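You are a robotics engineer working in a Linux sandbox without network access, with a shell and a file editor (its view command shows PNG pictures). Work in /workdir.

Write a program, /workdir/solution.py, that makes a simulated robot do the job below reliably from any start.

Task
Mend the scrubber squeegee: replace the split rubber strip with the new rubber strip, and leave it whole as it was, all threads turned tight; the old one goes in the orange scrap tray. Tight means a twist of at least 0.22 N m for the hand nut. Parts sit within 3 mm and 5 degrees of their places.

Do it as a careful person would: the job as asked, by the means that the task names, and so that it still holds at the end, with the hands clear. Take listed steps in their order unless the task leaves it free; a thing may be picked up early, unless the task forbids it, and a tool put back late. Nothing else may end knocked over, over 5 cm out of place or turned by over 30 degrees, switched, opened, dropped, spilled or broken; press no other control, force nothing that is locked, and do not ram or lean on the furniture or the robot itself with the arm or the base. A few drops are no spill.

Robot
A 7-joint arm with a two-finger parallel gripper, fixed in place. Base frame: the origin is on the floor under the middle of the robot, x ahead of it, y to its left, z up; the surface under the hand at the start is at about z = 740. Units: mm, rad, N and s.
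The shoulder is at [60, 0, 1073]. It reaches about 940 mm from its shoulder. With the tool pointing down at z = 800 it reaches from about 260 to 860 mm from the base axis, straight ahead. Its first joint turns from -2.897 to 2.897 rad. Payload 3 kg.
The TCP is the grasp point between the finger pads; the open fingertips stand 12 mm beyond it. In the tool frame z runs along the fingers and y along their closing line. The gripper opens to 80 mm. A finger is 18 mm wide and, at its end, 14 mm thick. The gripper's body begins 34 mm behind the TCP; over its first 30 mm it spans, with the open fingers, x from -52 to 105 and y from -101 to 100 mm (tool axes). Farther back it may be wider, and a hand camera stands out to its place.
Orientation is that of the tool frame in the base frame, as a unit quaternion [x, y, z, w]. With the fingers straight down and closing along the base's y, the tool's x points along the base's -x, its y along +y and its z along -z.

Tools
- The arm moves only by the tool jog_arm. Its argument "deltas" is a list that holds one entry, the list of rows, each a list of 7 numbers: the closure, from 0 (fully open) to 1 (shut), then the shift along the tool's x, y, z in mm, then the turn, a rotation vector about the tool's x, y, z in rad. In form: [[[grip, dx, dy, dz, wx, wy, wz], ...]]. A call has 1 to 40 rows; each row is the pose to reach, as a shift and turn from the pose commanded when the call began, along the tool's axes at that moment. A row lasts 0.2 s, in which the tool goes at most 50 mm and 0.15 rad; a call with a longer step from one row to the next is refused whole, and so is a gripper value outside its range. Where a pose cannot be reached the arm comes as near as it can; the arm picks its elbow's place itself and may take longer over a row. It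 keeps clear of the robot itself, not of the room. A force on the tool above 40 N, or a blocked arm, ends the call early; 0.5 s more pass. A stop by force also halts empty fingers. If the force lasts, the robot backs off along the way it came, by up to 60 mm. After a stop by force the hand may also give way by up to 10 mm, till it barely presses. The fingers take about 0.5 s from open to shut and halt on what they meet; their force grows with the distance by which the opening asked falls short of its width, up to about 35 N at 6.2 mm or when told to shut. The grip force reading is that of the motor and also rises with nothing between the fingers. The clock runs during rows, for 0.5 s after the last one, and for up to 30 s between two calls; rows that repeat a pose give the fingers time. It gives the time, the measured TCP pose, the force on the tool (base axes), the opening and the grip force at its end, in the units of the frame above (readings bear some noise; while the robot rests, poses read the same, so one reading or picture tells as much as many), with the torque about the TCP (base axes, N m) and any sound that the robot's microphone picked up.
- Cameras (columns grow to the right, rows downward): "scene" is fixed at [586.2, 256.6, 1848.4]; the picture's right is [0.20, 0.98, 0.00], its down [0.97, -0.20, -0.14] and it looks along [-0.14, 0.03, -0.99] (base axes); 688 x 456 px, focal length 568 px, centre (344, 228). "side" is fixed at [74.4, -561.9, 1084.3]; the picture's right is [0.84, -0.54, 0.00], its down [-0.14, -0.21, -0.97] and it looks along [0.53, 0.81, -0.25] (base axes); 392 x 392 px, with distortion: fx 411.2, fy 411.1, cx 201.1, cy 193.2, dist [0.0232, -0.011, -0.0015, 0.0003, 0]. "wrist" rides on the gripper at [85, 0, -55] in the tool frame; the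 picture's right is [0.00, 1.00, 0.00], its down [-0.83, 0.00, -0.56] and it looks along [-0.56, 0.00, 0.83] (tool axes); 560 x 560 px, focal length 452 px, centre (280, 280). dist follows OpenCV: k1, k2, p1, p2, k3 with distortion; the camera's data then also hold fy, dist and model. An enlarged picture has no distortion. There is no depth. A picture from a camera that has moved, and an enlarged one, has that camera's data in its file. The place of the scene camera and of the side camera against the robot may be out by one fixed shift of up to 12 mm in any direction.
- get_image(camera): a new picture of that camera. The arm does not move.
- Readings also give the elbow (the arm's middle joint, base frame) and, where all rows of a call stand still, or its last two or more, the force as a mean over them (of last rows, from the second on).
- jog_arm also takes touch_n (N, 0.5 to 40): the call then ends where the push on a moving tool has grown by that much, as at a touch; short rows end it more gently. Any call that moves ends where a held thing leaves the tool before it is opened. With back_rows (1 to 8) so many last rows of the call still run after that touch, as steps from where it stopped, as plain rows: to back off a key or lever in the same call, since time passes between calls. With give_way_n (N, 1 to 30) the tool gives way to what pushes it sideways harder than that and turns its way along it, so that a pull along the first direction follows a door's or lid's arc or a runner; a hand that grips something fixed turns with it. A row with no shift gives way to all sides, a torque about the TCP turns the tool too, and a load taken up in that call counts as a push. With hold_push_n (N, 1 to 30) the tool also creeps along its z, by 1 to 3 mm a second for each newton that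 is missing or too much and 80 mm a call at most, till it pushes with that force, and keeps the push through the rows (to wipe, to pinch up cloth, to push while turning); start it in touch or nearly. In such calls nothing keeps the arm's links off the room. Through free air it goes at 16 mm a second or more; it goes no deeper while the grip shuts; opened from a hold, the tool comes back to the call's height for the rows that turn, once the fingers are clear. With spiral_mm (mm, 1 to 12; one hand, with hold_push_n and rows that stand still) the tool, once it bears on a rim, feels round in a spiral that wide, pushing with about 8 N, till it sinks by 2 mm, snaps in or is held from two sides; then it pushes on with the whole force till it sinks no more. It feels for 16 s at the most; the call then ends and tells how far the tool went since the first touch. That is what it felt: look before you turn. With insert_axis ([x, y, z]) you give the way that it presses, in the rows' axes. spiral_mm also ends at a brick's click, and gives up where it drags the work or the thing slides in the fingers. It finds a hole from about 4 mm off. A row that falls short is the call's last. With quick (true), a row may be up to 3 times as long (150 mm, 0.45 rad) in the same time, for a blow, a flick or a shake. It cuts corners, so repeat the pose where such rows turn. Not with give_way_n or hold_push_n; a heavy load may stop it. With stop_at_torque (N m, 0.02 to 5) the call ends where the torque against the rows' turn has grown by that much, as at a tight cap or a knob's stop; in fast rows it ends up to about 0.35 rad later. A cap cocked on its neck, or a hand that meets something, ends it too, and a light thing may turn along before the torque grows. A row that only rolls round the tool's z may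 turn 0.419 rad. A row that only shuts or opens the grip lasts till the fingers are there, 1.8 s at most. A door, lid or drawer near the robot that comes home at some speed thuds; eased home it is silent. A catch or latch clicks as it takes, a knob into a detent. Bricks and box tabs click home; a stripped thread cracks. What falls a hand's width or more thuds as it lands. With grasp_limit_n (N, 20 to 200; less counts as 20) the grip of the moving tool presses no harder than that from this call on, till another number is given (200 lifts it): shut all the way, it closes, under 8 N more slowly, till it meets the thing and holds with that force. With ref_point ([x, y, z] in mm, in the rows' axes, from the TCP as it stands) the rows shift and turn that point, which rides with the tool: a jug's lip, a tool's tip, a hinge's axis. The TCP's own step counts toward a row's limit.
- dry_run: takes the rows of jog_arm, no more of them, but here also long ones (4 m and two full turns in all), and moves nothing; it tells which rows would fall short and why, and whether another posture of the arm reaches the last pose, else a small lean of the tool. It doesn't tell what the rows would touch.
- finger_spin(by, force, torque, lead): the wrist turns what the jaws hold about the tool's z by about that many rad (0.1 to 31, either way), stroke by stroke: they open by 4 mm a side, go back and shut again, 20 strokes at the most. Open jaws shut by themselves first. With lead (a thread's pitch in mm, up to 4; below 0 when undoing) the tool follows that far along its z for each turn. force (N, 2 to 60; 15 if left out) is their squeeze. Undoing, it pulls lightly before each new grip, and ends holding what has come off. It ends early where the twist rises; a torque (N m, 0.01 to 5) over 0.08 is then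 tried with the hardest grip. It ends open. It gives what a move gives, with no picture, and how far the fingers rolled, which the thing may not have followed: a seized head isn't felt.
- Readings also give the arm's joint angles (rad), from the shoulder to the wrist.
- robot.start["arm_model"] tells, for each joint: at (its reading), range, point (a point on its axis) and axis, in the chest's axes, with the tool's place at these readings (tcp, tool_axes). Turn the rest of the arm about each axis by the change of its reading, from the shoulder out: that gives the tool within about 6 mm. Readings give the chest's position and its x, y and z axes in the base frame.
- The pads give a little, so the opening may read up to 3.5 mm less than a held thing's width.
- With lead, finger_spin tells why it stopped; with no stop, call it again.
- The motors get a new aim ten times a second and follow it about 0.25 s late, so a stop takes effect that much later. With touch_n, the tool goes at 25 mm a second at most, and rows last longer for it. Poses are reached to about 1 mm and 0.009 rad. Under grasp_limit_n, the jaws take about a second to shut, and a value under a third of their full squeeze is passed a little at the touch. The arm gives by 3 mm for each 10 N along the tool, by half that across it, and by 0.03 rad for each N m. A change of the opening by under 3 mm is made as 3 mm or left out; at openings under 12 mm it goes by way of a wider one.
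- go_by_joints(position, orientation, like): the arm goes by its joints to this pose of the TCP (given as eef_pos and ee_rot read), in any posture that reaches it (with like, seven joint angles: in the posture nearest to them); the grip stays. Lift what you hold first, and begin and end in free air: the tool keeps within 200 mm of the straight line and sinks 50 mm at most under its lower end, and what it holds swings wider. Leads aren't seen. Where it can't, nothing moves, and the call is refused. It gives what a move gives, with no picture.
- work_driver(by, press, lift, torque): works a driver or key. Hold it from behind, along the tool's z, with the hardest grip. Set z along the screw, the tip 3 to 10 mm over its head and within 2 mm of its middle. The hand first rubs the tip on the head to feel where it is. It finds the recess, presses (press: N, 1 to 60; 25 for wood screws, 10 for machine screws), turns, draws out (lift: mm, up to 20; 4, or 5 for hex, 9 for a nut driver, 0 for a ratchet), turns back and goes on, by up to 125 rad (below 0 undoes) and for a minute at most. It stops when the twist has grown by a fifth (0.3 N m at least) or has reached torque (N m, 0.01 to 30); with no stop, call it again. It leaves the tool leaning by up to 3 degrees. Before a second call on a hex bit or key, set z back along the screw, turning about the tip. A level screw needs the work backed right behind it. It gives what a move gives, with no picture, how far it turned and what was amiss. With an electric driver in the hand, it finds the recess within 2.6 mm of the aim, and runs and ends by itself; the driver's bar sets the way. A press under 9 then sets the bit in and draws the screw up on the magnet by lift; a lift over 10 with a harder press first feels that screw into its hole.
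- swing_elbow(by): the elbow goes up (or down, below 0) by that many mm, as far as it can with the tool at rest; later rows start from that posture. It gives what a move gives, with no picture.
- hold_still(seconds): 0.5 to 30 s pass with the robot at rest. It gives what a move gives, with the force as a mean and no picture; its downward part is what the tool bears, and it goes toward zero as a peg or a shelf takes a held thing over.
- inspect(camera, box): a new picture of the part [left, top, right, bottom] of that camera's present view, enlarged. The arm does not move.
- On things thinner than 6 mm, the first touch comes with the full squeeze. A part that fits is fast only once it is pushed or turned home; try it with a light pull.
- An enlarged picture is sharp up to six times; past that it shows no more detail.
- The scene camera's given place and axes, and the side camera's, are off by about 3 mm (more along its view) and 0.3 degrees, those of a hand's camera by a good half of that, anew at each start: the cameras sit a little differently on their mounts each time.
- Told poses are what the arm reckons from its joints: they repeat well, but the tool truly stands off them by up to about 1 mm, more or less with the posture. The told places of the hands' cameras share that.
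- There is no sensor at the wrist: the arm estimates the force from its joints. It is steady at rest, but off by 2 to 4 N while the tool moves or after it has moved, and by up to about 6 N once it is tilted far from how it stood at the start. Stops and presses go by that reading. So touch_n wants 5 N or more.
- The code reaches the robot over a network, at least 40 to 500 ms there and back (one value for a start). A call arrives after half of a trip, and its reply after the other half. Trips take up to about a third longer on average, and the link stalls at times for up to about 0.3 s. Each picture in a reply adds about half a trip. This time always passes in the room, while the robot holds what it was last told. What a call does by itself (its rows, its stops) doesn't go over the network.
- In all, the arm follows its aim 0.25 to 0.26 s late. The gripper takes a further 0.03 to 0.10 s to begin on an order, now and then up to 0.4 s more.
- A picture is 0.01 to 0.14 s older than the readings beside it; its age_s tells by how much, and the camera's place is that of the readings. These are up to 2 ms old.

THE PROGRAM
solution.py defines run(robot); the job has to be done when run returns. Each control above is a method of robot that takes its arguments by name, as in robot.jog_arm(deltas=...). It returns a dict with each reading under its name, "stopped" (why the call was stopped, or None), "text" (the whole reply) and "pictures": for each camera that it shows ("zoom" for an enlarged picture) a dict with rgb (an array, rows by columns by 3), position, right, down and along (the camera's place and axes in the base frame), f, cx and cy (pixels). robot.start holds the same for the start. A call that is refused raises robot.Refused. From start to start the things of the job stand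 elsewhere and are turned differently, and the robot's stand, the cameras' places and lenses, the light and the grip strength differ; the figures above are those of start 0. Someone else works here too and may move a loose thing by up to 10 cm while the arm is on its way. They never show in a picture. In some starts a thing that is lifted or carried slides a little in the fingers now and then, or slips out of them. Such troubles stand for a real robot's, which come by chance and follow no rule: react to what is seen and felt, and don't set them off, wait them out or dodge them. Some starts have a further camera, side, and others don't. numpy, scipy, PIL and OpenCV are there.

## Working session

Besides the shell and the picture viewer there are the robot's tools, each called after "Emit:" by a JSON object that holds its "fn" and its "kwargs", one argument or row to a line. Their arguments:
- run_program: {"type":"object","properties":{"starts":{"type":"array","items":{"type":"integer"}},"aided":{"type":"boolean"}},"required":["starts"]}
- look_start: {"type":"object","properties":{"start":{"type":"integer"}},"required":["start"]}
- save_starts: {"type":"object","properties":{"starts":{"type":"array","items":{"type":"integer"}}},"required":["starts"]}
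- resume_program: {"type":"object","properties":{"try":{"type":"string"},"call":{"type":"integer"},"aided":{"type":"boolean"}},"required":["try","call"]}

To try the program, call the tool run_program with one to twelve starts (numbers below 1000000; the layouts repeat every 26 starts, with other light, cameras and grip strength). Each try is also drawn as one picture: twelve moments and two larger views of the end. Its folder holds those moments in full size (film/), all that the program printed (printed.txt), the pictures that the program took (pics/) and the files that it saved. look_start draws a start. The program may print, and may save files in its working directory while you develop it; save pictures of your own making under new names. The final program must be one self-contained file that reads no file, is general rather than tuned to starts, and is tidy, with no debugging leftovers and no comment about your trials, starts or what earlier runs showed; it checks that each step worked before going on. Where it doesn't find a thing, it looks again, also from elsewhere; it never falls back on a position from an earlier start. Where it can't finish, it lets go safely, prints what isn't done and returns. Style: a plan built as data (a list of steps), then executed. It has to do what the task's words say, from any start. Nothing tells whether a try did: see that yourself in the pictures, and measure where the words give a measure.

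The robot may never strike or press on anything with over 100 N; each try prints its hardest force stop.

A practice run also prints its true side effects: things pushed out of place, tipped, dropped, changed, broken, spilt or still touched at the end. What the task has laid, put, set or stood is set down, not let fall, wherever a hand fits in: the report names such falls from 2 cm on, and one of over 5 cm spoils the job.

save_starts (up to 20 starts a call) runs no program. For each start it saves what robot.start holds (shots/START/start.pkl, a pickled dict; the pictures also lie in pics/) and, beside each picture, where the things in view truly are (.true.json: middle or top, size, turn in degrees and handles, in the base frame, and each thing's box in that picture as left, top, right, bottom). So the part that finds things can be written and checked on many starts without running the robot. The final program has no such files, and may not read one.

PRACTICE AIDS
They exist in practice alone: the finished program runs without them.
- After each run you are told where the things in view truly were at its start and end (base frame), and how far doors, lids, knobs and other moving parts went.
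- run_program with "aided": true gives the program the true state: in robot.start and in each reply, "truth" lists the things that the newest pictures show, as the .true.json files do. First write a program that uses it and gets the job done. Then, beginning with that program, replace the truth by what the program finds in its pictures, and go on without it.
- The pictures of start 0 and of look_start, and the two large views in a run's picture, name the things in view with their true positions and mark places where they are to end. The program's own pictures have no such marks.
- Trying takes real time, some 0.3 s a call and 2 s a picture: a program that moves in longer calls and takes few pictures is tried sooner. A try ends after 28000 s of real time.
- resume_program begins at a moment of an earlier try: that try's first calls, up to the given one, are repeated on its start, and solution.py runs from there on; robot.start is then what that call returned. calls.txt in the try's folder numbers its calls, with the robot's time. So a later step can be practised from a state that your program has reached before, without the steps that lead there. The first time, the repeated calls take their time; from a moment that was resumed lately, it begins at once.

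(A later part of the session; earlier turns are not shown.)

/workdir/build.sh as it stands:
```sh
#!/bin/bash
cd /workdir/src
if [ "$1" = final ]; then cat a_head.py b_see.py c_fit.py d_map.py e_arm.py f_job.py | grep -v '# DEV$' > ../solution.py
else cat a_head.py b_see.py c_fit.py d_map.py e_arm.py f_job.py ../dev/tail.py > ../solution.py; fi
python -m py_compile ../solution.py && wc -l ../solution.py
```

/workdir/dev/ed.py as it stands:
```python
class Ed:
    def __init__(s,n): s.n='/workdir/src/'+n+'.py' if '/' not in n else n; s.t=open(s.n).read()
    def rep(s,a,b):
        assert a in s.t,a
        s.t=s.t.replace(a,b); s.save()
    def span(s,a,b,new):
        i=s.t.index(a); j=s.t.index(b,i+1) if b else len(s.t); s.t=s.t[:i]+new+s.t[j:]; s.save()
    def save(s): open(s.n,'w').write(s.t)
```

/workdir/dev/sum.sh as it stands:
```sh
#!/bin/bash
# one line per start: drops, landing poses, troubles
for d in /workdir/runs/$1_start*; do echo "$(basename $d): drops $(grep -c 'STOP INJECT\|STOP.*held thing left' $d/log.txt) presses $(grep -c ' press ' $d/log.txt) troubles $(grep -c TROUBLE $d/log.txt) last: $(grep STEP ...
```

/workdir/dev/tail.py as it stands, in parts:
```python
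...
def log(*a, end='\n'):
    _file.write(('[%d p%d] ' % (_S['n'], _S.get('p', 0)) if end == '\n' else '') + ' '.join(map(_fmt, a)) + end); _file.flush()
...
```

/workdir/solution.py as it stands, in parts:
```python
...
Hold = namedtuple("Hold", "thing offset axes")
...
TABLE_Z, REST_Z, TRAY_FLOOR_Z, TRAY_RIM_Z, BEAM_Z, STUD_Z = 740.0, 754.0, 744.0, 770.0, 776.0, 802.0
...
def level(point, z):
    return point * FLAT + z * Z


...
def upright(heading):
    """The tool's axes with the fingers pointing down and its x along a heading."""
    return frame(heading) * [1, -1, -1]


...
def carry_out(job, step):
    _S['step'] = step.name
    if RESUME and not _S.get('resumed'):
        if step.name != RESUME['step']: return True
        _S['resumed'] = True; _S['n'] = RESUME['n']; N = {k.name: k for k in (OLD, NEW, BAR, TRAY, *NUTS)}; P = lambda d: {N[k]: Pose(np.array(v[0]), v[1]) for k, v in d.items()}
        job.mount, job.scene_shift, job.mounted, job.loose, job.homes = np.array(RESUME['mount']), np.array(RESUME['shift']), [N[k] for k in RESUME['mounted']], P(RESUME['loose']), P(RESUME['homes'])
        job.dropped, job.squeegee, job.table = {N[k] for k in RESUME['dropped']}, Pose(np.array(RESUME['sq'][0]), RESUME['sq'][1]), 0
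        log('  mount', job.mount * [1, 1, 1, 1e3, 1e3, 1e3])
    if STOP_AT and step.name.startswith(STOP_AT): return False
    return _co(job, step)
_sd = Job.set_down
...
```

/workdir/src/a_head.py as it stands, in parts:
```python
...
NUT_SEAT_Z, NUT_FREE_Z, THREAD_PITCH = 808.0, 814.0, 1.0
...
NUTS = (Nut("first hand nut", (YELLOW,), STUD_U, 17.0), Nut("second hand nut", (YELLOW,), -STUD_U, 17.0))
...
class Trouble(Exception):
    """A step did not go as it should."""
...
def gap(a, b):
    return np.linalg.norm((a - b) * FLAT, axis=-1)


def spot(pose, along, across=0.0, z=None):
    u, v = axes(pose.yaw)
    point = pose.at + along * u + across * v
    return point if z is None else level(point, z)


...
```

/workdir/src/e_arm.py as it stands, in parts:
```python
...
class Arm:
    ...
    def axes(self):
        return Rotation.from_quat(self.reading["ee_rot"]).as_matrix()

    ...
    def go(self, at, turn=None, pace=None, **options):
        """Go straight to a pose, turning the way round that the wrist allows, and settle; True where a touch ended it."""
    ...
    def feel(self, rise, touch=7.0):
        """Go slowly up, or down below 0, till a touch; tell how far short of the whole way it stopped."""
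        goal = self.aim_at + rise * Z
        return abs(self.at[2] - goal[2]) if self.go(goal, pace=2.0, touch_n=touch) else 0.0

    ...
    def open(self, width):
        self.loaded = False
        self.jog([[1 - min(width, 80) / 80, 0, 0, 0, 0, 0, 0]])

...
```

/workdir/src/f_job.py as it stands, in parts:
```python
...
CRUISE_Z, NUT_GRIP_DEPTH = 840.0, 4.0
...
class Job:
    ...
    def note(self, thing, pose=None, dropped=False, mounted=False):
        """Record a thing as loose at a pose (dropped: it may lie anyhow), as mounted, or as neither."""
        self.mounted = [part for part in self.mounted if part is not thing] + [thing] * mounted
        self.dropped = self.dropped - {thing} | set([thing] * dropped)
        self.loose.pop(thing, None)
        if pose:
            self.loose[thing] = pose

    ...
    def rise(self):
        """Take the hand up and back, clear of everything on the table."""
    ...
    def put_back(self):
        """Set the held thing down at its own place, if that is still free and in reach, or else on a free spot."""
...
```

```bash
cd /workdir; dev/sum.sh 078; cat runs/078_start423/printed.txt; sed -n '/STEP lay the clamp/,$p' runs/078_start423/log.txt | sed 's/  */ /g' | cut -c1-200; grep 'survey squeegee\|STEP' runs/078_start423/log.txt | head -14
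```

```text
078_start412: drops 1 presses 0 troubles 1 last: stand clear
078_start413: drops 0 presses 0 troubles 0 last: stand clear
078_start414: drops 0 presses 0 troubles 0 last: stand clear
078_start415: drops 0 presses 0 troubles 0 last: stand clear
078_start416: drops 0 presses 0 troubles 0 last: stand clear
078_start417: drops 0 presses 0 troubles 0 last: stand clear
078_start418: drops 0 presses 0 troubles 1 last: stand clear
078_start419: drops 0 presses 0 troubles 1 last: stand clear
078_start420: drops 0 presses 0 troubles 0 last: stand clear
078_start421: drops 0 presses 0 troubles 0 last: stand clear
078_start422: drops 0 presses 0 troubles 0 last: stand clear
078_start423: drops 0 presses 0 troubles 1 last: stand clear
screw the second hand nut on tight: the nut does not go onto its stud
The squeegee is mended.
[237 p53] STEP lay the clamp bar on the studs
[241 p54] survey first hand nut [405.79 473.06 757. ] -93.00 0.90
[241 p54] survey second hand nut [ 47.2 719.1 757. ] -162.66 0.89
[241 p54] survey clamp bar [190.09 554.91 750. ] -32.88 0.99
[241 p54] survey squeegee [265.43 661.36 740. ] -32.89 0.90
[244 p55] near clamp bar [193.93 557.17 750. ] -33.23 1.00
[247 p56] flat [192.31 555.72 748.99] [-32.87 0.6 ] [51 51 51 51]
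[247 p56] drag costs [-250. 16. 10. 6. 6. 10. 20. 30. 18. 18. 30.]
[247 p56] grip cost 0.00
[253 p57] held clamp bar [-39.74 0.16 3.34] [ 0.02 0.15 -0.24]
[258 p59] studs [[182.7 716.96 802. ] [350.55 607.99 802. ]] 200.13
[260 p60] held clamp bar [-39.74 0.17 3.38] [-0.11 0.18 -0.25]
[260 p60] miss 0.40 [[-0.22 0.32 20.51] [-0.4 0.05 20.16]] -0.09
[262 p61] held clamp bar [-39.74 0.13 3.29] [-0.13 0.12 -0.23]
[262 p61] miss 1.00 [[0.21 0.98 0.94] [0.01 0.67 0.35]] -0.11
[264 p62] held clamp bar [-39.74 0.11 3.2 ] [-0.12 0.05 -0.22]
[264 p62] miss 0.91 [[-0.63 0.55 1.43] [-0.9 0.16 0.61]] -0.14
[266 p63] held clamp bar [-39.78 0.1 3.12] [-0.1 0.01 -0.21]
[266 p63] miss 0.73 [[-0.13 -0.27 1.38] [-0.37 -0.63 0.32]] -0.12
[268 p64] threading 0.00 0.00
[270 p64] laid short -5.00
[274 p65] laid [0.27 0.42 0.06] [-0.24 0.25]
[274 p65] STEP screw the first hand nut on tight
[278 p66] survey first hand nut [405.79 473.06 757. ] -93.00 0.89
[278 p66] survey second hand nut [ 46.25 718.81 757. ] -162.66 0.89
[278 p66] survey squeegee [267.18 663.31 740. ] -33.34 0.83
[282 p67] near first hand nut [402.79 476.06 757. ] 0.00 0.88
[284 p68] nut [403.69 473.88 757. ] [403.53 473.95 756.87]
[291 p70] held first hand nut [ 0.39 0.04 -3.7 ] [0.08 0.08 0. ]
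[296 p72] held first hand nut [ 0.39 0.04 -3.7 ] [0.08 0.08 0. ]
[296 p72] miss 0.90 [[-0.38 0.81 19.92]] -0.23
[298 p73] held first hand nut [ 0.39 0.04 -3.7 ] [0.08 0.08 0. ]
[298 p73] miss 0.44 [[0.1 0.43 0.44]] -0.26
[301 p74] held first hand nut [ 0.39 0.04 -3.7 ] [0.08 0.08 0. ]
[301 p74] nut short [0.01 1.1 4.84]
[302 p74] STOP stopped in row 3: it sank and bears again, or is held from two sides; the commanded pose is now the measured one [349.9 606. 809.6] [0.5 0.5 1.2]
[303 p75] held first hand nut [ 0.39 0.04 -3.74] [0.08 0.08 0. ]
[303 p75] nut short spiral [-0.46 -0.81 0.01]
[327 p77] nut top [351.27 608.64 808.99] [350.6 608.4 806.7]
[341 p77] idle [ 0.01 -0.02 -0.04 0.06 0.01 -0.07 0.08 0.05 0.08 0.03 0.03 -0.02]
0.03/0.0 0.01/0.0 0.04/0.0 0.01/0.0 0.02/0.0 0.05/0.0 0.04/0.0 0.08/0.0 -0.03/0.0 0.06/0.0 0.02/0.0 0.03/0.0 0.13/0.0 0.07/0.0 0.02/0.0 0.03/0.0 0.01/0.0 0.05/0.0 0.03/0.0 0.07/0.0 -0.01/0.0 0.06/0.0 
 tight 0.03 0.47
[420 p78] near first hand nut [348.72 609.35 808. ] 0.00 0.86
[422 p79] nut [350.66 608.83 808. ] [350.7 608.81 808.21]
[422 p79] STEP screw the second hand nut on tight
[426 p80] survey second hand nut [ 46.25 718.81 757. ] -162.66 0.89
[426 p80] survey squeegee [266.89 664.7 740. ] -33.34 0.83
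[430 p81] near second hand nut [ 47.25 717.81 757. ] 0.00 0.90
[432 p82] nut [ 46.91 717.55 757. ] [ 46.66 717.61 757.47]
[439 p84] held second hand nut [-0.83 0.02 -3.52] [-0.13 0.1 -0. ]
[444 p85] KEY out of reach, approached as far as the arm can row 1
[444 p85] elbow raised -94.02 [ 1.15 0.78 0.35 1.57 -0.33 0.84 -2.12] [ 0.35 0.13 -0.15] clock: 742.5 eef_pos: [146.9, 693.9, 839.9] ee_rot: [0.953, 0.302, 0.0, -0.002] contact_force: [0.9, 1.2, 0.3] 
[446 p86] held second hand nut [-0.83 0.02 -3.52] [-0.13 0.1 -0. ]
[446 p86] miss 1.03 [[-0.55 0.87 20.14]] -0.24
[448 p87] held second hand nut [-0.83 0.02 -3.52] [-0.13 0.1 -0. ]
[448 p87] miss 0.83 [[0.43 0.7 0.07]] 0.29
[450 p88] held second hand nut [-0.83 0.02 -3.52] [-0.13 0.1 -0. ]
[450 p88] miss 0.48 [[-0.37 0.3 0.28]] 0.29
[453 p89] held second hand nut [-0.83 0.06 -3.52] [-0.13 0.1 -0. ]
[453 p89] nut short [-0.61 0.56 3.93]
[455 p90] held second hand nut [-0.83 -0.02 -3.78] [-0.13 0.1 -0. ]
[455 p90] nut short spiral [-6.39 -6.71 -0.34]
[455 p90] TROUBLE <run_path>.Trouble: the nut does not go onto its stud < carry_out screw_on_nut set_on_stud match [ 1.52 13.77]
[460 p91] held second hand nut [-0.83 -0.06 -1.14] [-0.13 0.1 -0. ]
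[461 p91] STOP stopped in row 2: the force on the tool passed its limit at 48 N (the readings are from after the stop); the commanded pose is now the measured one [ 45.9 718.8 811.4] [ 3.2 -0.2 -9. ]
[468 p92] unseen second hand nut [ 51.41 741.21 757. ] -162.50 0.76
[468 p92] survey second hand nut [ 51.41 741.21 757. ] -162.50 0.76
[468 p92] survey squeegee [135.26 683.09 740. ] -22.91 0.86
[474 p94] dropped nut [ 44.49 719.68 806.1 ] [-0.09 0.55 7.2 ] 0.97 -86.78
[476 p95] near second hand nut [ 44.49 720.68 813.1 ] 0.00 0.86
[478 p96] nut [ 44.45 720.22 813.1 ] [ 44.14 720.06 813.85]
[480 p97] near second hand nut [ 41.15 717.01 808. ] 0.00 0.87
[482 p98] nut [ 43.21 719.41 808. ] [ 44.08 720.48 813.31]
[508 p100] nut top [ 44.03 721.38 809. ] [ 44.5 720.5 807.7]
[522 p100] idle [ 0.15 0.16 -0.05 -0.09 0.18 0.09 0.13 0.11 -0.03 -0.01 0.01 -0.03]
0.00/0.0 0.05/0.0 0.05/0.0 -0.01/0.0 0.13/0.0 0.04/0.0 0.06/0.0 0.12/0.0 0.14/0.0 0.04/0.0 0.03/0.0 0.08/0.0 0.10/0.0 0.07/0.0 0.05/0.0 0.07/0.0 0.06/0.0 -0.03/0.0 0.07/0.0 0.09/0.0 0.01/0.0 -0.01/0.0
 tight 0.04 0.36
[594 p101] near second hand nut [ 45.15 723.01 808. ] 0.00 0.85
[596 p102] nut [ 43.99 723.05 808. ] [ 44.04 723.1 807.78]
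[596 p102] STEP stand clear
[600 p103] survey squeegee [134.73 684.34 740. ] -23.94 0.86
[600 p103] END
[0 p0] STEP gauge the cameras
[2 p1]   survey squeegee [273.98 654.35 740. ] -33.00 0.77
[32 p14]   survey squeegee [273.98 654.35 740. ] -33.00 0.78
[32 p14] STEP take off the first hand nut
[34 p15]   survey squeegee [268.36 660.39 740. ] -33.00 0.77
[87 p22] STEP take off the second hand nut
[91 p23]   survey squeegee [267.53 660.95 740. ] -32.66 0.78
[145 p30] STEP take off the clamp bar
[149 p31]   survey squeegee [266.38 662.85 740. ] -33.00 0.77
[169 p35] STEP put the split strip in the scrap tray
[173 p36]   survey squeegee [266.55 662.15 740. ] -33.01 0.86
[202 p42] STEP lay the new strip on the studs
[206 p43]   survey squeegee [266.62 662.32 740. ] -33.01 0.95
[237 p53] STEP lay the clamp bar on the studs
```

View /workdir/runs/078_start423/film.png

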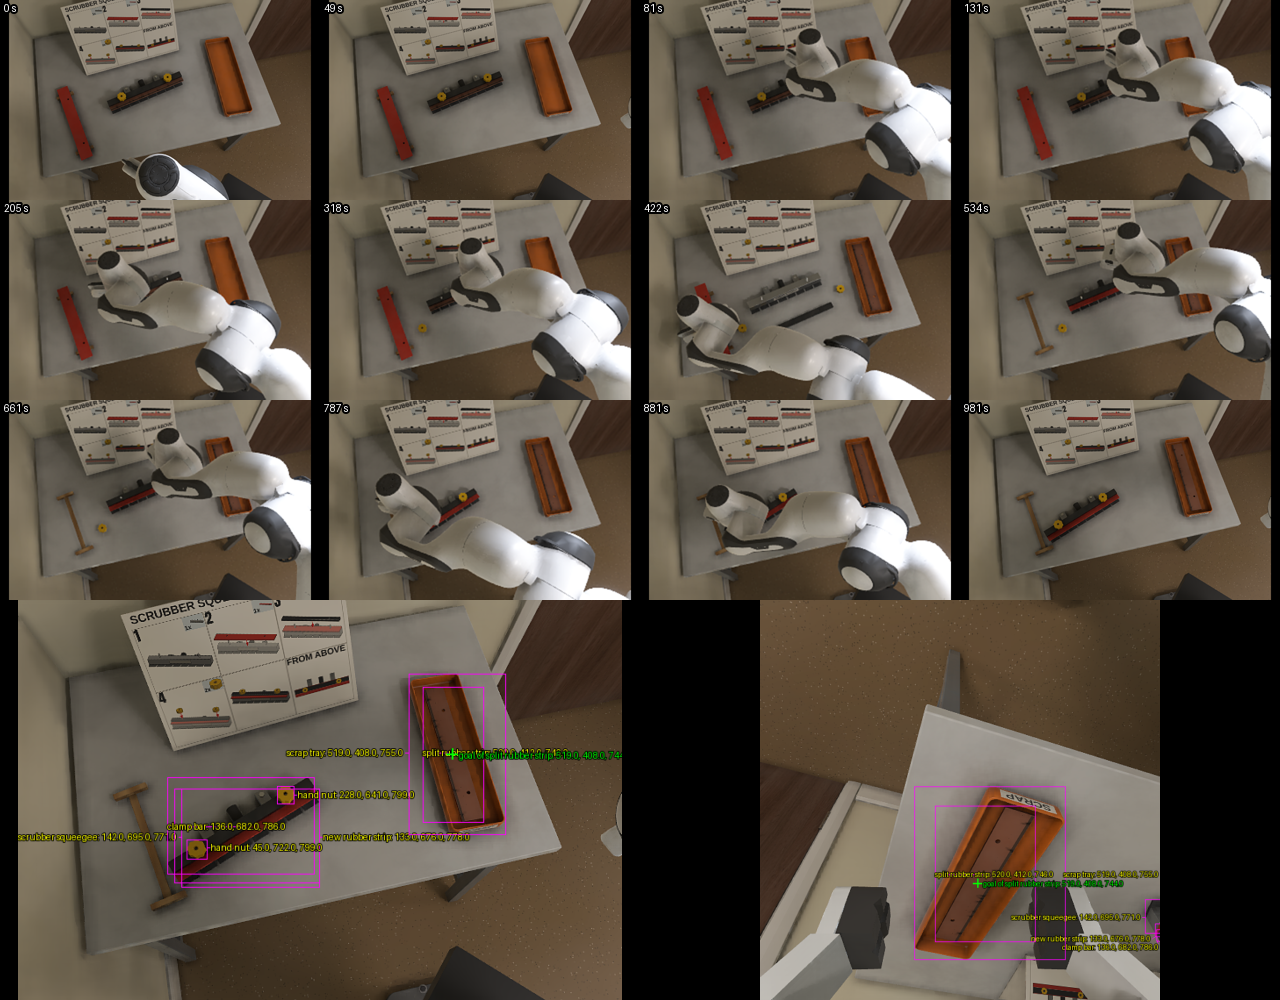

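```bash
cd /workdir; for s in 418 419; do echo "== $s"; grep -B9 -A12 'TROUBLE' runs/078_start$s/log.txt | sed 's/  */ /g' | cut -c1-220; done; grep STOP runs/078_start418/log.txt | cut -c1-220; for r in 064 074 075 078; do echo $r; grep -h 'nut short \[' runs/${r}_start*/log.txt | sed 's/.*\[//; s/\]//' | awk '{printf "%s ", $3}'; echo; grep -h 'nut short spiral' runs/${r}_start*/log.txt | sed 's/.*spiral//' | tr '\n' ' '; echo; done
```

```text
== 418
[267 p61] miss 0.21 [[-0.11 -0.03 0.18] [ 0.19 -0.1 -0.17]] 0.09
[269 p62] threading 0.00 0.09
[271 p62] laid short 0.62
[275 p63] laid [ 0.27 -0.07 -0.24] [0.16 0. ]
[275 p63] STEP screw the first hand nut on tight
[279 p64] survey first hand nut [583.01 64.91 757. ] -194.97 0.90
[279 p64] survey second hand nut [380.74 428.47 757. ] -194.97 0.90
[279 p64] survey squeegee [553.71 281.06 740. ] -104.62 0.82
[282 p65] near first hand nut [584.01 63.91 757. ] 0.00 0.88
[284 p66] TROUBLE <run_path>.Unseen: the nut is not where it should be < carry_out screw_on_nut grip_nut find_nut see_nut match [0.17 1.72]
[288 p67] unseen first hand nut [576.13 89.52 757. ] -194.97 0.50
[288 p67] survey first hand nut [637.38 66.93 757. ] -194.97 0.90
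[288 p67] survey second hand nut [380.74 428.47 757. ] -194.97 0.90
[288 p67] survey squeegee [553.71 281.06 740. ] -104.62 0.82
[294 p69] dropped nut [637.99 65.82 748.86] [-0.84 0.45 7.76] 0.99 -88.16
[296 p70] near first hand nut [637.99 66.82 755.86] 0.00 0.88
[298 p71] nut [637.39 66.48 755.86] [636.84 66.4 757.07]
[300 p72] near first hand nut [637.84 66.4 757. ] 0.00 0.88
[302 p73] nut [636.94 66.52 757. ] [636.79 66.55 757.33]
[311 p75] held first hand nut [-0.42 0.11 -3.36] [0.26 0.2 0. ]
[317 p77] held first hand nut [-0.42 0.11 -3.4 ] [0.26 0.2 0. ]
[317 p77] miss 1.07 [[-0.77 -0.74 20.01]] -0.07
== 419
[336 p74] idle [-0.01 0.02 -0.02 -0.04 0.23 -0.02 -0.03 0.06 0.04 -0.1 0. 0.08]
0.09/0.0 0.00/0.0 0.15/0.0 -0.05/0.0 -0.09/0.0 0.02/0.0 0.03/0.0 0.13/0.0 0.04/0.0 0.06/0.0 0.13/0.0 0.05/0.0 -0.03/0.0 0.07/0.0 -0.05/0.0 0.06/0.0 0.06/0.0 -0.03/0.0 -0.07/0.0 0.06/0.0 0.08/0.0 0.02/0.0 0.15/0.0 -0.06/0
 tight 0.05 0.35
[414 p75] near first hand nut [287.63 630.36 808. ] 0.00 0.85
[416 p76] nut [290.63 630.36 808. ] [290.59 630.42 807.82]
[416 p76] STEP screw the second hand nut on tight
[420 p77] survey second hand nut [ 74.1 548.86 757. ] -124.03 0.91
[420 p77] survey squeegee [209.7 687.98 740. ] -35.64 0.81
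[423 p78] near second hand nut [ 73.1 550.86 757. ] 0.00 0.88
[425 p79] TROUBLE <run_path>.Unseen: the nut is not where it should be < carry_out screw_on_nut grip_nut find_nut see_nut match [0.09 1.73]
[429 p80] unseen second hand nut [ 74.81 574.93 757. ] -124.03 0.50
[429 p80] survey second hand nut [ 23.24 532.53 757. ] -124.03 0.91
[429 p80] survey squeegee [209.7 687.98 740. ] -35.64 0.82
[434 p82] dropped nut [ 22.07 533.34 750.08] [-0.41 -0.46 7.52] 0.96 152.79
[436 p83] near second hand nut [ 22.07 533.34 757.08] 0.00 0.88
[438 p84] nut [ 21.91 532.74 757.08] [ 21.79 532.7 757.31]
[440 p85] near second hand nut [ 21.79 533.7 757. ] 0.00 0.88
[442 p86] nut [ 21.61 533.1 757. ] [ 21.55 532.97 757.3 ]
[449 p88] held second hand nut [-1.16 0.1 -3.96] [0.06 0.15 0. ]
[455 p90] held second hand nut [-1.16 0.06 -4. ] [0.06 0.15 0. ]
[455 p90] miss 0.35 [[-0.22 -0.27 19.61]] -0.11
[457 p91] held second hand nut [-1.16 0.06 -4. ] [0.06 0.15 0. ]
[85 p22] STOP stopped in row 18: the force on the tool passed its limit at 40 N (the readings are from after the stop); the commanded pose is now the measured one [583.6 65.2 753. ] [0.4 0.8 2.1]
064
-0.09 -0.28 -0.22 -0.32 -0.03 -0.19 0.28 -0.2 -0.02 -0.27 -0.08 -0.21 -0.21 0.06 0.01 -0.12 0.14 4.2 -0.08 -0.16 -0.24 -0.28 
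 [-0.68 -0.12 -0.5 ] 
074
-0.21 -0.4 0.11 -0.27 -0. 0.12 0.22 0.3 -0.52 -0.39 0.27 -0.03 0.04 -0.08 0.02 -0.15 -0.05 -0.09 -0.04 -0.41 -0.03 -0.05 -0.35 -0.21 

075
0.25 0.03 0.08 -0.18 -0.08 -0.11 0.24 -0.14 -0.26 0.46 -0.05 -0.1 0.09 -0.05 -0.18 -0.24 -0.34 -0.14 -0.02 -0.32 4.11 -0.8 0.14 -0.19 
 [-0.36 -1.07 -0.05] 
078
0.04 4.29 -0.23 0.1 0.14 -0.41 0.03 -0.31 -0.44 -0.23 0.07 0.05 -0.32 -0.23 0.13 0.09 -0.14 0.31 -0.24 0.09 -0.36 -0.56 4.84 3.93 
 [-1.61 2.41 -0.83]  [-0.46 -0.81 0.01]  [-6.39 -6.71 -0.34] 
```

```bash
cd /workdir; python - <<'EOF'
import glob,re,numpy as np
np.set_printoptions(precision=2,suppress=True,linewidth=200)
def nums(s): return np.array(re.findall(r'-?\d+\.\d*',s),float)
for r in ('064','074','075','078'):
    A=[];cnt=[]
    for d in sorted(glob.glob(f'runs/{r}_start*')):
        L=open(d+'/log.txt').read().split('\n'); last=None;n=0
        for l in L:
            if '  miss ' in l: last=nums(l.split('miss')[1]); n+=1
            if 'nut short [' in l:
                s=nums(l.split('short')[1]); A.append((*last[1:3],*s[:2],n)); 
                if s[2]>1.7: print('   caught',d,last[1:4],s,n)
            if 'nut short [' in l or 'threading' in l: cnt.append(n); n=0
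    A=np.array(A); print(r,'miss rms',np.sqrt((A[:,:2]**2).sum(1).mean()).round(2),'after rms',np.sqrt((A[:,2:4]**2).sum(1).mean()).round(2),'drift',np.sqrt(((A[:,2:4]-A[:,:2])**2).sum(1).mean()).round(2),'looks',np.mean(cnt).round(2), np.sort(np.hypot(A[:,2],A[:,3]))[-8:])
    g=[float(l.split()[-1])-200 for d in glob.glob(f'runs/{r}_start*') for l in open(d+'/log.txt') if '  studs ' in l]; print('   studs rms',np.sqrt(np.mean(np.square(g))).round(2),np.abs(g).max().round(2))
    s=[float(l.split()[-1]) for d in glob.glob(f'runs/{r}_start*') for l in open(d+'/log.txt') if 'laid short' in l]; print('   laid short',np.sort(s))
EOF
```

```text
   caught runs/064_start217 [-0.06 -0.25  0.14] [-0.09 -0.17  4.2 ] 2
064 miss rms 0.51 after rms 0.56 drift 0.5 looks 3.18 [0.56 0.59 0.65 0.68 0.72 0.83 1.04 1.08]
   studs rms 0.3 0.71
   laid short [-5.   -0.79 -0.79 -0.49 -0.12  0.03  0.1   0.11  0.21  0.26  0.35  0.46  0.48  0.59  0.6   1.06  7.52  7.62  8.09  8.24  8.38  8.71]
074 miss rms 0.48 after rms 0.42 drift 0.39 looks 3.58 [0.52 0.53 0.54 0.55 0.62 0.62 0.64 0.7 ]
   studs rms 0.27 0.9
   laid short [-5.   -5.   -5.   -5.   -0.67 -0.62 -0.3  -0.23 -0.07 -0.05  0.11  0.12  0.15  0.32  0.43  0.45  0.52  0.61  0.66  7.52  8.83  8.91  9.15 10.11]
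   caught runs/075_start410 [ 0.07 -0.45  0.43] [ 0.58 -0.28  4.11] 3
075 miss rms 0.53 after rms 0.61 drift 0.63 looks 3.47 [0.68 0.72 0.75 0.85 0.87 0.9  1.09 1.14]
   studs rms 0.44 1.29
   laid short [-5.   -5.   -1.15 -0.74 -0.56 -0.44 -0.4  -0.37  0.05  0.09  0.09  0.14  0.18  0.24  0.28  0.39  0.71  6.59  7.14  8.    8.14  8.43  8.71  8.77  8.91]
   caught runs/078_start412 [0.04 0.32 0.21] [0.47 0.33 4.29] 3
   caught runs/078_start423 [0.1  0.43 0.44] [0.01 1.1  4.84] 2
   caught runs/078_start423 [-0.37  0.3   0.28] [-0.61  0.56  3.93] 3
078 miss rms 0.48 after rms 0.53 drift 0.52 looks 3.12 [0.51 0.51 0.57 0.65 0.83 0.84 0.98 1.1 ]
   studs rms 0.24 0.48
   laid short [-5.   -5.   -0.54 -0.07 -0.04 -0.01  0.    0.03  0.12  0.17  0.2   0.35  0.52  0.62  0.72  0.92  0.99  1.57  7.35  7.49  7.62  8.53  8.66  9.22]
```

```bash
cd /workdir/src; PYTHONPATH=../dev python - <<'EOF'
from ed import Ed
e=Ed('f_job')
e.rep('''        return np.linalg.norm(self.hold.axes[:2, 2])
''','''        return np.linalg.norm(self.hold.axes[:2, 2])

    @property
    def threaded(self):
        """Whether the held thing is a nut so low on a stud that lifting it would lift the squeegee."""
        top = self.arm.at + self.arm.axes @ self.hold.offset
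        return self.hold.thing in NUTS and top[2] < NUT_FREE_Z + 2.5 and gap(np.array(self.studs), top).min() < 20
''')
e.rep('''        """After trouble: set down what is still held, or note where it fell; open the fingers and rise."""
        arm = self.arm
''','''        """After trouble: set down what is still held, or note where it fell or sticks; open the fingers and rise."""
        arm = self.arm
        arm.loaded = bool(self.hold and arm.loaded and not self.threaded)
''')
e.rep('''            if self.hold and arm.loaded:
                arm.go(level''','''            if arm.loaded:
                arm.go(level''')
e.rep('''            if self.hold and arm.loaded:
                arm.feel(''','''            if arm.loaded:
                arm.feel(''')
e.rep('''        if top[2] > NUT_FREE_Z + 2.5 or gap(top, stud) > 5:
            raise Trouble("the nut does not go onto its stud")
''','''        if not self.threaded or gap(top, stud) > 3:
            raise Trouble("the nut does not sit where its stud was")
''')
EOF
cd ..; grep -n 'loaded' src/*.py; cat dev/res.sh; tail -3 runs/078_start423/states.txt | cut -c1-100; grep -n '^45[0-6] ' runs/078_start423/calls.txt
```

```text
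src/e_arm.py:26:        self.loaded, self.met = False, 0.0
src/e_arm.py:58:        if self.loaded and self.width < 15:
src/e_arm.py:59:            self.loaded = False
src/e_arm.py:77:        pace = pace or (25.0 if self.loaded else 45.0)
src/e_arm.py:158:        self.loaded = False
src/f_job.py:478:        arm.loaded, tried, self.tried = True, self.tried, []
src/f_job.py:647:        arm.loaded = bool(self.hold and arm.loaded and not self.threaded)
src/f_job.py:649:            if arm.loaded:
src/f_job.py:653:            if arm.loaded:
#!/bin/bash
# res.sh RUN call [stop-at-step]: build a solution that resumes from the saved state
cd /workdir; ./build.sh >/dev/null
python - "$1" "$2" "$3" <<'P'
import sys
run,n,stop=sys.argv[1:]
L=[eval(l) for l in open(f'/workdir/runs/{run}/states.txt')]
s=[x for x in L if x['n']==int(n)]
if not s: print([(x['n'],x['step'][:22]) for x in L]); sys.exit()
t=open('/workdir/solution.py').read().replace('RESUME = None','RESUME = '+repr(s[-1])).replace('STOP_AT = None','STOP_AT = '+repr(stop or None))
open('/workdir/solution.py','w').write(t); print('resume',run,n,s[-1]['step'])
P
{'n': 422, 'step': 'screw the second hand nut on tight', 'mount': [-0.05889449110890862, 1.346639736
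{'n': 464, 'step': 'screw the second hand nut on tight', 'mount': [-0.05889449110890862, 1.346639736
{'n': 596, 'step': 'stand clear', 'mount': [-0.05889449110890862, 1.3466397362602323, 0.707293391197
450:450 747.5 s get_image
451:451 749.2 s jog_arm
452:452 750.4 s jog_arm
453:453 750.5 s get_image
454:454 767.6 s jog_arm
455:455 767.6 s get_image
456:456 769.8 s jog_arm
```

```bash
cd /workdir/src; PYTHONPATH=../dev python - <<'EOF'
from ed import Ed
e=Ed('f_job')
e.span('''        arm.loaded = bool(self.hold and''','''        if self.hold:
            thing, offset''','''        if self.hold and arm.loaded and not self.threaded:
            with suppress(Trouble):
                arm.go(level(arm.aim_at, max(arm.aim_at[2], CRUISE_Z)), pace=10.0)
                self.put_back()
            with suppress(Trouble):
                if arm.loaded:
                    arm.feel(TABLE_Z + 5 - arm.aim_at[2], touch=6)
''')
EOF
cd ..; sed -n '/def free_hand/,/def line_up/p' src/f_job.py; ./build.sh
# resume right after the spiral, with the state the program had then
python - <<'EOF'
s=[eval(l) for l in open('/workdir/runs/078_start423/states.txt')]
s=[x for x in s if x['n']==422][0]; s['n']=454
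t=open('/workdir/solution.py').read().replace('RESUME = None','RESUME = '+repr(s))
t=t.replace("        log('  mount', job.mount * [1, 1, 1, 1e3, 1e3, 1e3])\n","""        log('  mount', job.mount * [1, 1, 1, 1e3, 1e3, 1e3])
        job.note(NUTS[1]); job.hold = Hold(NUTS[1], np.array([-0.83, 0, -3.7]), upright(0)); job.arm.loaded = True; job.arm.closure = 1.0; log('threaded', job.threaded)
""")
open('/workdir/solution.py','w').write(t)
EOF
```

```text
    def free_hand(self):
        """After trouble: set down what is still held, or note where it fell or sticks; open the fingers and rise."""
        arm = self.arm
        if self.hold and arm.loaded and not self.threaded:
            with suppress(Trouble):
                arm.go(level(arm.aim_at, max(arm.aim_at[2], CRUISE_Z)), pace=10.0)
                self.put_back()
            with suppress(Trouble):
                if arm.loaded:
                    arm.feel(TABLE_Z + 5 - arm.aim_at[2], touch=6)
        if self.hold:
            thing, offset, turn = self.hold
            at = level(arm.at + arm.axes @ offset, TABLE_Z + thing.thick)
            self.note(thing, Pose(at, bearing((arm.axes @ turn)[:, 0])), dropped=True)
            self.hold = None
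        if arm.closure == 1:
            self.let_go()

    def line_up(self, goal, holes):
1840 ../solution.py
```

Emit:
{"fn": "resume_program", "kwargs": {
  "try": "078_start423",
  "call": 454
}}

```text
start 423: the program ran to its end; ended at 977 s after 144 calls; force stops 0; side effects: none; picture: runs/079_start423/film.png
truly, at the start (base frame, mm): scrubber squeegee middle [277.0, 671.0, 771.0], turned -33.0 degrees; new rubber strip middle [9.0, 828.0, 756.0], turned -123.0 degrees; clamp bar middle [269.0, 659.0, 786.0], turned -33.0 degrees; hand nut middle [186.0, 714.0, 799.0], turned -33.0 degrees; hand nut middle [353.0, 605.0, 799.0], turned -33.0 degrees; split rubber strip middle [265.0, 653.0, 778.0], turned -33.0 degrees; orange scrap tray top [519.0, 409.0, 744.0], turned -47.0 degrees
truly, at the end (base frame, mm): scrubber squeegee middle [270.0, 673.0, 771.0], turned -31.0 degrees; new rubber strip middle [258.0, 655.0, 778.0], turned -31.0 degrees; clamp bar middle [262.0, 661.0, 786.0], turned -31.0 degrees; hand nut middle [177.0, 713.0, 799.0], turned -60.0 degrees; hand nut middle [348.0, 609.0, 799.0], turned 140.0 degrees; split rubber strip middle [520.0, 412.0, 746.0], turned -137.0 degrees; orange scrap tray top [519.0, 408.0, 744.0], turned -47.0 degrees; scrap tray middle [519.0, 408.0, 755.0], turned -47.0 degrees
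The squeegee is mended.
```

```bash
cd /workdir/src; PYTHONPATH=../dev python - <<'EOF'
from ed import Ed
e=Ed('f_job')
e.rep("gap(top, spot(self.squeegee, nut.u)) < 6 and","gap(top, spot(self.squeegee, nut.u)) < 10 and")
EOF
cd ..; ./build.sh
```

```text
1840 ../solution.py
```

Emit:
{"fn": "run_program", "kwargs": {
  "starts": [424,425,426,427,428,429,430,431,432,433,434,435]
}}

```text
start 424: the program ran to its end; ended at 918 s after 586 calls; force stops 1, the hardest at 40 N; side effects: none; picture: runs/080_start424/film.png
truly, at the start (base frame, mm): scrubber squeegee middle [366.0, -167.0, 771.0], turned -138.0 degrees; new rubber strip middle [685.0, 70.0, 756.0], turned 136.0 degrees; clamp bar middle [356.0, -157.0, 786.0], turned -138.0 degrees; hand nut middle [430.0, -90.0, 799.0], turned -138.0 degrees; hand nut middle [282.0, -225.0, 799.0], turned -138.0 degrees; split rubber strip middle [351.0, -152.0, 778.0], turned -138.0 degrees; orange scrap tray top [234.0, -413.0, 744.0], turned -128.0 degrees; squeegee leaflet middle [672.0, -350.0, 873.0], turned -154.0 degrees; scrap tray middle [234.0, -413.0, 755.0], turned -128.0 degrees
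truly, at the end (base frame, mm): scrubber squeegee middle [370.0, -167.0, 771.0], turned -139.0 degrees; new rubber strip middle [356.0, -151.0, 778.0], turned -139.0 degrees; clamp bar middle [360.0, -157.0, 786.0], turned -139.0 degrees; hand nut middle [435.0, -91.0, 799.0], turned 25.0 degrees; hand nut middle [285.0, -223.0, 799.0], turned 33.0 degrees; split rubber strip middle [234.0, -413.0, 746.0], turned 143.0 degrees; orange scrap tray top [234.0, -414.0, 744.0], turned -128.0 degrees; scrap tray middle [234.0, -414.0, 755.0], turned -128.0 degrees
The squeegee is mended.

start 425: the program ran to its end; ended at 1203 s after 599 calls; force stops 0; side effects: none; picture: runs/080_start425/film.png
truly, at the start (base frame, mm): scrubber squeegee middle [500.0, 264.0, 771.0], turned -96.0 degrees; new rubber strip middle [520.0, 574.0, 756.0], turned 174.0 degrees; clamp bar middle [486.0, 266.0, 786.0], turned -96.0 degrees; hand nut middle [497.0, 365.0, 799.0], turned -96.0 degrees; hand nut middle [476.0, 166.0, 799.0], turned -96.0 degrees; split rubber strip middle [479.0, 267.0, 778.0], turned -96.0 degrees; orange scrap tray top [511.0, -114.0, 744.0], turned -92.0 degrees; strip rest middle [520.0, 574.0, 747.0], turned 174.0 degrees
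truly, at the end (base frame, mm): scrubber squeegee middle [500.0, 268.0, 771.0], turned -97.0 degrees; new rubber strip middle [479.0, 271.0, 778.0], turned -97.0 degrees; clamp bar middle [486.0, 270.0, 786.0], turned -97.0 degrees; hand nut middle [499.0, 369.0, 799.0], turned 68.0 degrees; hand nut middle [473.0, 171.0, 799.0], turned -176.0 degrees; split rubber strip middle [513.0, -113.0, 746.0], turned 178.0 degrees; orange scrap tray top [511.0, -114.0, 744.0], turned -92.0 degrees; scrap tray middle [511.0, -114.0, 755.0], turned -92.0 degrees
screw the first hand nut on tight: the nut is not where it should be
The squeegee is mended.

start 426: the program ran to its end; ended at 1048 s after 587 calls; force stops 0; side effects: none; picture: runs/080_start426/film.png
truly, at the start (base frame, mm): scrubber squeegee middle [213.0, 650.0, 771.0], turned -52.0 degrees; new rubber strip middle [20.0, 781.0, 756.0], turned -147.0 degrees; clamp bar middle [202.0, 641.0, 786.0], turned -52.0 degrees; hand nut middle [141.0, 720.0, 799.0], turned -52.0 degrees; hand nut middle [264.0, 563.0, 799.0], turned -52.0 degrees; split rubber strip middle [196.0, 637.0, 778.0], turned -52.0 degrees; orange scrap tray top [507.0, 291.0, 744.0], turned -37.0 degrees
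truly, at the end (base frame, mm): scrubber squeegee middle [212.0, 643.0, 771.0], turned -55.0 degrees; new rubber strip middle [194.0, 630.0, 778.0], turned -55.0 degrees; clamp bar middle [201.0, 634.0, 786.0], turned -56.0 degrees; hand nut middle [144.0, 717.0, 799.0], turned -64.0 degrees; hand nut middle [258.0, 553.0, 799.0], turned 103.0 degrees; split rubber strip middle [503.0, 294.0, 746.0], turned -126.0 degrees; orange scrap tray top [507.0, 291.0, 744.0], turned -37.0 degrees
The squeegee is mended.

start 427: the program ran to its end; ended at 1182 s after 560 calls; force stops 0; side effects: none; picture: runs/080_start427/film.png
truly, at the start (base frame, mm): scrubber squeegee middle [461.0, 211.0, 771.0], turned -107.0 degrees; new rubber strip middle [537.0, 512.0, 756.0], turned 163.0 degrees; clamp bar middle [448.0, 215.0, 786.0], turned -107.0 degrees; hand nut middle [477.0, 311.0, 799.0], turned -107.0 degrees; hand nut middle [419.0, 120.0, 799.0], turned -107.0 degrees; split rubber strip middle [441.0, 217.0, 778.0], turned -107.0 degrees; orange scrap tray top [487.0, -124.0, 744.0], turned -79.0 degrees; strip rest middle [537.0, 512.0, 747.0], turned 163.0 degrees
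truly, at the end (base frame, mm): scrubber squeegee middle [460.0, 208.0, 771.0], turned -107.0 degrees; new rubber strip middle [441.0, 215.0, 778.0], turned -107.0 degrees; clamp bar middle [448.0, 212.0, 786.0], turned -107.0 degrees; hand nut middle [477.0, 308.0, 799.0], turned 75.0 degrees; hand nut middle [417.0, 117.0, 799.0], turned -122.0 degrees; split rubber strip middle [488.0, -122.0, 746.0], turned -168.0 degrees; orange scrap tray top [487.0, -124.0, 744.0], turned -79.0 degrees; scrap tray middle [487.0, -124.0, 755.0], turned -79.0 degrees
The squeegee is mended.

start 428: the program ran to its end; ended at 1073 s after 581 calls; force stops 1, the hardest at 40 N; side effects: none; picture: runs/080_start428/film.png
truly, at the start (base frame, mm): scrubber squeegee middle [492.0, 263.0, 771.0], turned -82.0 degrees; new rubber strip middle [435.0, 568.0, 756.0], turned -172.0 degrees; clamp bar middle [479.0, 261.0, 786.0], turned -82.0 degrees; hand nut middle [464.0, 360.0, 799.0], turned -82.0 degrees; hand nut middle [493.0, 162.0, 799.0], turned -82.0 degrees; split rubber strip middle [471.0, 260.0, 778.0], turned -82.0 degrees; orange scrap tray top [513.0, -10.0, 744.0], turned -92.0 degrees; squeegee leaflet middle [750.0, 397.0, 873.0], turned -89.0 degrees; scrap tray middle [513.0, -10.0, 755.0], turned -92.0 degrees; strip rest middle [435.0, 568.0, 747.0], turned -172.0 degrees
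truly, at the end (base frame, mm): scrubber squeegee middle [493.0, 265.0, 771.0], turned -82.0 degrees; new rubber strip middle [471.0, 262.0, 778.0], turned -82.0 degrees; clamp bar middle [479.0, 263.0, 786.0], turned -82.0 degrees; hand nut middle [465.0, 362.0, 799.0], turned -105.0 degrees; hand nut middle [493.0, 164.0, 799.0], turned 68.0 degrees; split rubber strip middle [509.0, -26.0, 746.0], turned 176.0 degrees; orange scrap tray top [507.0, -9.0, 744.0], turned -92.0 degrees
put the split strip in the scrap tray: the part slipped out of the fingers
put the split strip in the scrap tray: the part slipped out of the fingers
put the split strip in the scrap tray: the fingers came down on something
The squeegee is mended.

start 429: the program ran to its end; ended at 951 s after 592 calls; force stops 0; side effects: none; picture: runs/080_start429/film.png
truly, at the start (base frame, mm): scrubber squeegee middle [342.0, 543.0, 771.0], turned -41.0 degrees; new rubber strip middle [100.0, 737.0, 756.0], turned -131.0 degrees; clamp bar middle [333.0, 532.0, 786.0], turned -41.0 degrees; hand nut middle [258.0, 598.0, 799.0], turned -41.0 degrees; hand nut middle [408.0, 467.0, 799.0], turned -41.0 degrees; split rubber strip middle [328.0, 527.0, 778.0], turned -41.0 degrees; orange scrap tray top [548.0, 334.0, 744.0], turned -36.0 degrees; scrap tray middle [548.0, 334.0, 755.0], turned -36.0 degrees
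truly, at the end (base frame, mm): scrubber squeegee middle [345.0, 542.0, 771.0], turned -42.0 degrees; new rubber strip middle [330.0, 527.0, 778.0], turned -43.0 degrees; clamp bar middle [336.0, 532.0, 786.0], turned -42.0 degrees; hand nut middle [262.0, 599.0, 799.0], turned 105.0 degrees; hand nut middle [409.0, 464.0, 799.0], turned 137.0 degrees; split rubber strip middle [548.0, 335.0, 746.0], turned -126.0 degrees; orange scrap tray top [548.0, 334.0, 744.0], turned -36.0 degrees; scrap tray middle [548.0, 334.0, 755.0], turned -36.0 degrees
take off the clamp bar: the part slipped out of the fingers
The squeegee is mended.

start 430: the program ran to its end; ended at 1064 s after 584 calls; force stops 0; side effects: none; picture: runs/080_start430/film.png
truly, at the start (base frame, mm): scrubber squeegee middle [343.0, 558.0, 771.0], turned -29.0 degrees; new rubber strip middle [64.0, 694.0, 756.0], turned -119.0 degrees; clamp bar middle [336.0, 546.0, 786.0], turned -29.0 degrees; hand nut middle [248.0, 593.0, 799.0], turned -29.0 degrees; hand nut middle [424.0, 498.0, 799.0], turned -29.0 degrees; split rubber strip middle [332.0, 539.0, 778.0], turned -29.0 degrees; orange scrap tray top [577.0, 341.0, 744.0], turned -39.0 degrees; strip rest middle [64.0, 694.0, 747.0], turned -119.0 degrees; squeegee leaflet middle [516.0, 714.0, 873.0], turned -42.0 degrees
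truly, at the end (base frame, mm): scrubber squeegee middle [347.0, 558.0, 771.0], turned -29.0 degrees; new rubber strip middle [336.0, 539.0, 778.0], turned -29.0 degrees; clamp bar middle [341.0, 546.0, 786.0], turned -29.0 degrees; hand nut middle [253.0, 594.0, 799.0], turned -30.0 degrees; hand nut middle [427.0, 496.0, 799.0], turned -49.0 degrees; split rubber strip middle [575.0, 343.0, 746.0], turned -129.0 degrees; orange scrap tray top [577.0, 341.0, 744.0], turned -39.0 degrees
The squeegee is mended.

start 431: the program ran to its end; ended at 975 s after 552 calls; force stops 0; side effects: none; picture: runs/080_start431/film.png
truly, at the start (base frame, mm): scrubber squeegee middle [206.0, 555.0, 771.0], turned -54.0 degrees; new rubber strip middle [64.0, 717.0, 756.0], turned -147.0 degrees; clamp bar middle [195.0, 546.0, 786.0], turned -54.0 degrees; hand nut middle [136.0, 627.0, 799.0], turned -54.0 degrees; hand nut middle [254.0, 466.0, 799.0], turned -54.0 degrees; split rubber strip middle [189.0, 542.0, 778.0], turned -54.0 degrees; orange scrap tray top [366.0, 344.0, 744.0], turned -45.0 degrees; strip rest middle [64.0, 717.0, 747.0], turned -147.0 degrees; scrap tray middle [366.0, 344.0, 755.0], turned -45.0 degrees; squeegee leaflet middle [394.0, 775.0, 873.0], turned -45.0 degrees
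truly, at the end (base frame, mm): scrubber squeegee middle [206.0, 550.0, 771.0], turned -55.0 degrees; new rubber strip middle [188.0, 538.0, 778.0], turned -55.0 degrees; clamp bar middle [194.0, 541.0, 786.0], turned -55.0 degrees; hand nut middle [138.0, 624.0, 799.0], turned -61.0 degrees; hand nut middle [252.0, 460.0, 799.0], turned -89.0 degrees; split rubber strip middle [365.0, 344.0, 746.0], turned -135.0 degrees; orange scrap tray top [366.0, 344.0, 744.0], turned -45.0 degrees; scrap tray middle [366.0, 344.0, 755.0], turned -45.0 degrees
The squeegee is mended.

start 432: the program ran to its end; ended at 949 s after 584 calls; force stops 0; side effects: none; picture: runs/080_start432/film.png
truly, at the start (base frame, mm): scrubber squeegee middle [583.0, 209.0, 771.0], turned -97.0 degrees; new rubber strip middle [609.0, 518.0, 756.0], turned 173.0 degrees; clamp bar middle [569.0, 211.0, 786.0], turned -97.0 degrees; hand nut middle [582.0, 310.0, 799.0], turned -97.0 degrees; hand nut middle [556.0, 112.0, 799.0], turned -97.0 degrees; split rubber strip middle [561.0, 212.0, 778.0], turned -97.0 degrees; orange scrap tray top [617.0, -160.0, 744.0], turned -95.0 degrees
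truly, at the end (base frame, mm): scrubber squeegee middle [577.0, 206.0, 771.0], turned -100.0 degrees; new rubber strip middle [557.0, 209.0, 778.0], turned -100.0 degrees; clamp bar middle [563.0, 208.0, 786.0], turned -100.0 degrees; hand nut middle [581.0, 307.0, 799.0], turned -115.0 degrees; hand nut middle [546.0, 110.0, 799.0], turned 41.0 degrees; split rubber strip middle [618.0, -159.0, 746.0], turned 175.0 degrees; orange scrap tray top [617.0, -160.0, 744.0], turned -95.0 degrees
The squeegee is mended.

start 433: the program ran to its end; ended at 1011 s after 570 calls; force stops 0; side effects: none; picture: runs/080_start433/film.png
truly, at the start (base frame, mm): scrubber squeegee middle [559.0, -135.0, 771.0], turned -152.0 degrees; new rubber strip middle [825.0, 24.0, 756.0], turned 118.0 degrees; clamp bar middle [553.0, -123.0, 786.0], turned -152.0 degrees; hand nut middle [641.0, -75.0, 799.0], turned -152.0 degrees; hand nut middle [465.0, -170.0, 799.0], turned -152.0 degrees; split rubber strip middle [549.0, -116.0, 778.0], turned -152.0 degrees; orange scrap tray top [343.0, -397.0, 744.0], turned -131.0 degrees; scrap tray middle [343.0, -397.0, 755.0], turned -131.0 degrees
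truly, at the end (base frame, mm): scrubber squeegee middle [559.0, -131.0, 771.0], turned -153.0 degrees; new rubber strip middle [549.0, -111.0, 778.0], turned -153.0 degrees; clamp bar middle [553.0, -118.0, 786.0], turned -153.0 degrees; hand nut middle [641.0, -72.0, 799.0], turned -159.0 degrees; hand nut middle [463.0, -164.0, 799.0], turned 11.0 degrees; split rubber strip middle [342.0, -397.0, 746.0], turned 138.0 degrees; orange scrap tray top [344.0, -397.0, 744.0], turned -131.0 degrees
The squeegee is mended.

start 434: the program ran to its end; ended at 1011 s after 573 calls; force stops 0; side effects: none; picture: runs/080_start434/film.png
truly, at the start (base frame, mm): scrubber squeegee middle [530.0, -235.0, 771.0], turned -136.0 degrees; new rubber strip middle [743.0, -9.0, 756.0], turned 134.0 degrees; clamp bar middle [520.0, -225.0, 786.0], turned -136.0 degrees; hand nut middle [592.0, -155.0, 799.0], turned -136.0 degrees; hand nut middle [448.0, -294.0, 799.0], turned -136.0 degrees; split rubber strip middle [515.0, -219.0, 778.0], turned -136.0 degrees; orange scrap tray top [281.0, -441.0, 744.0], turned -125.0 degrees; strip rest middle [743.0, -9.0, 747.0], turned 134.0 degrees
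truly, at the end (base frame, mm): scrubber squeegee middle [530.0, -238.0, 771.0], turned -137.0 degrees; new rubber strip middle [516.0, -222.0, 778.0], turned -137.0 degrees; clamp bar middle [520.0, -227.0, 786.0], turned -137.0 degrees; hand nut middle [594.0, -160.0, 799.0], turned -168.0 degrees; hand nut middle [447.0, -295.0, 799.0], turned -139.0 degrees; split rubber strip middle [281.0, -443.0, 746.0], turned 144.0 degrees; orange scrap tray top [281.0, -441.0, 744.0], turned -125.0 degrees; scrap tray middle [281.0, -441.0, 755.0], turned -125.0 degrees
The squeegee is mended.

start 435: the program ran to its end; ended at 1109 s after 611 calls; force stops 0; side effects: none; picture: runs/080_start435/film.png
truly, at the start (base frame, mm): scrubber squeegee middle [601.0, 329.0, 771.0], turned -95.0 degrees; new rubber strip middle [605.0, 547.0, 756.0], turned 168.0 degrees; clamp bar middle [588.0, 331.0, 786.0], turned -95.0 degrees; hand nut middle [597.0, 430.0, 799.0], turned -95.0 degrees; hand nut middle [578.0, 231.0, 799.0], turned -95.0 degrees; split rubber strip middle [580.0, 332.0, 778.0], turned -95.0 degrees; orange scrap tray top [529.0, -169.0, 744.0], turned -88.0 degrees
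truly, at the end (base frame, mm): scrubber squeegee middle [597.0, 329.0, 771.0], turned -97.0 degrees; new rubber strip middle [576.0, 332.0, 778.0], turned -97.0 degrees; clamp bar middle [584.0, 331.0, 786.0], turned -97.0 degrees; hand nut middle [596.0, 430.0, 799.0], turned 72.0 degrees; hand nut middle [571.0, 231.0, 799.0], turned 57.0 degrees; split rubber strip middle [529.0, -168.0, 746.0], turned -178.0 degrees; orange scrap tray top [529.0, -170.0, 744.0], turned -88.0 degrees
put the split strip in the scrap tray: the part slipped out of the fingers
put the split strip in the scrap tray: the part slipped out of the fingers
The squeegee is mended.
```

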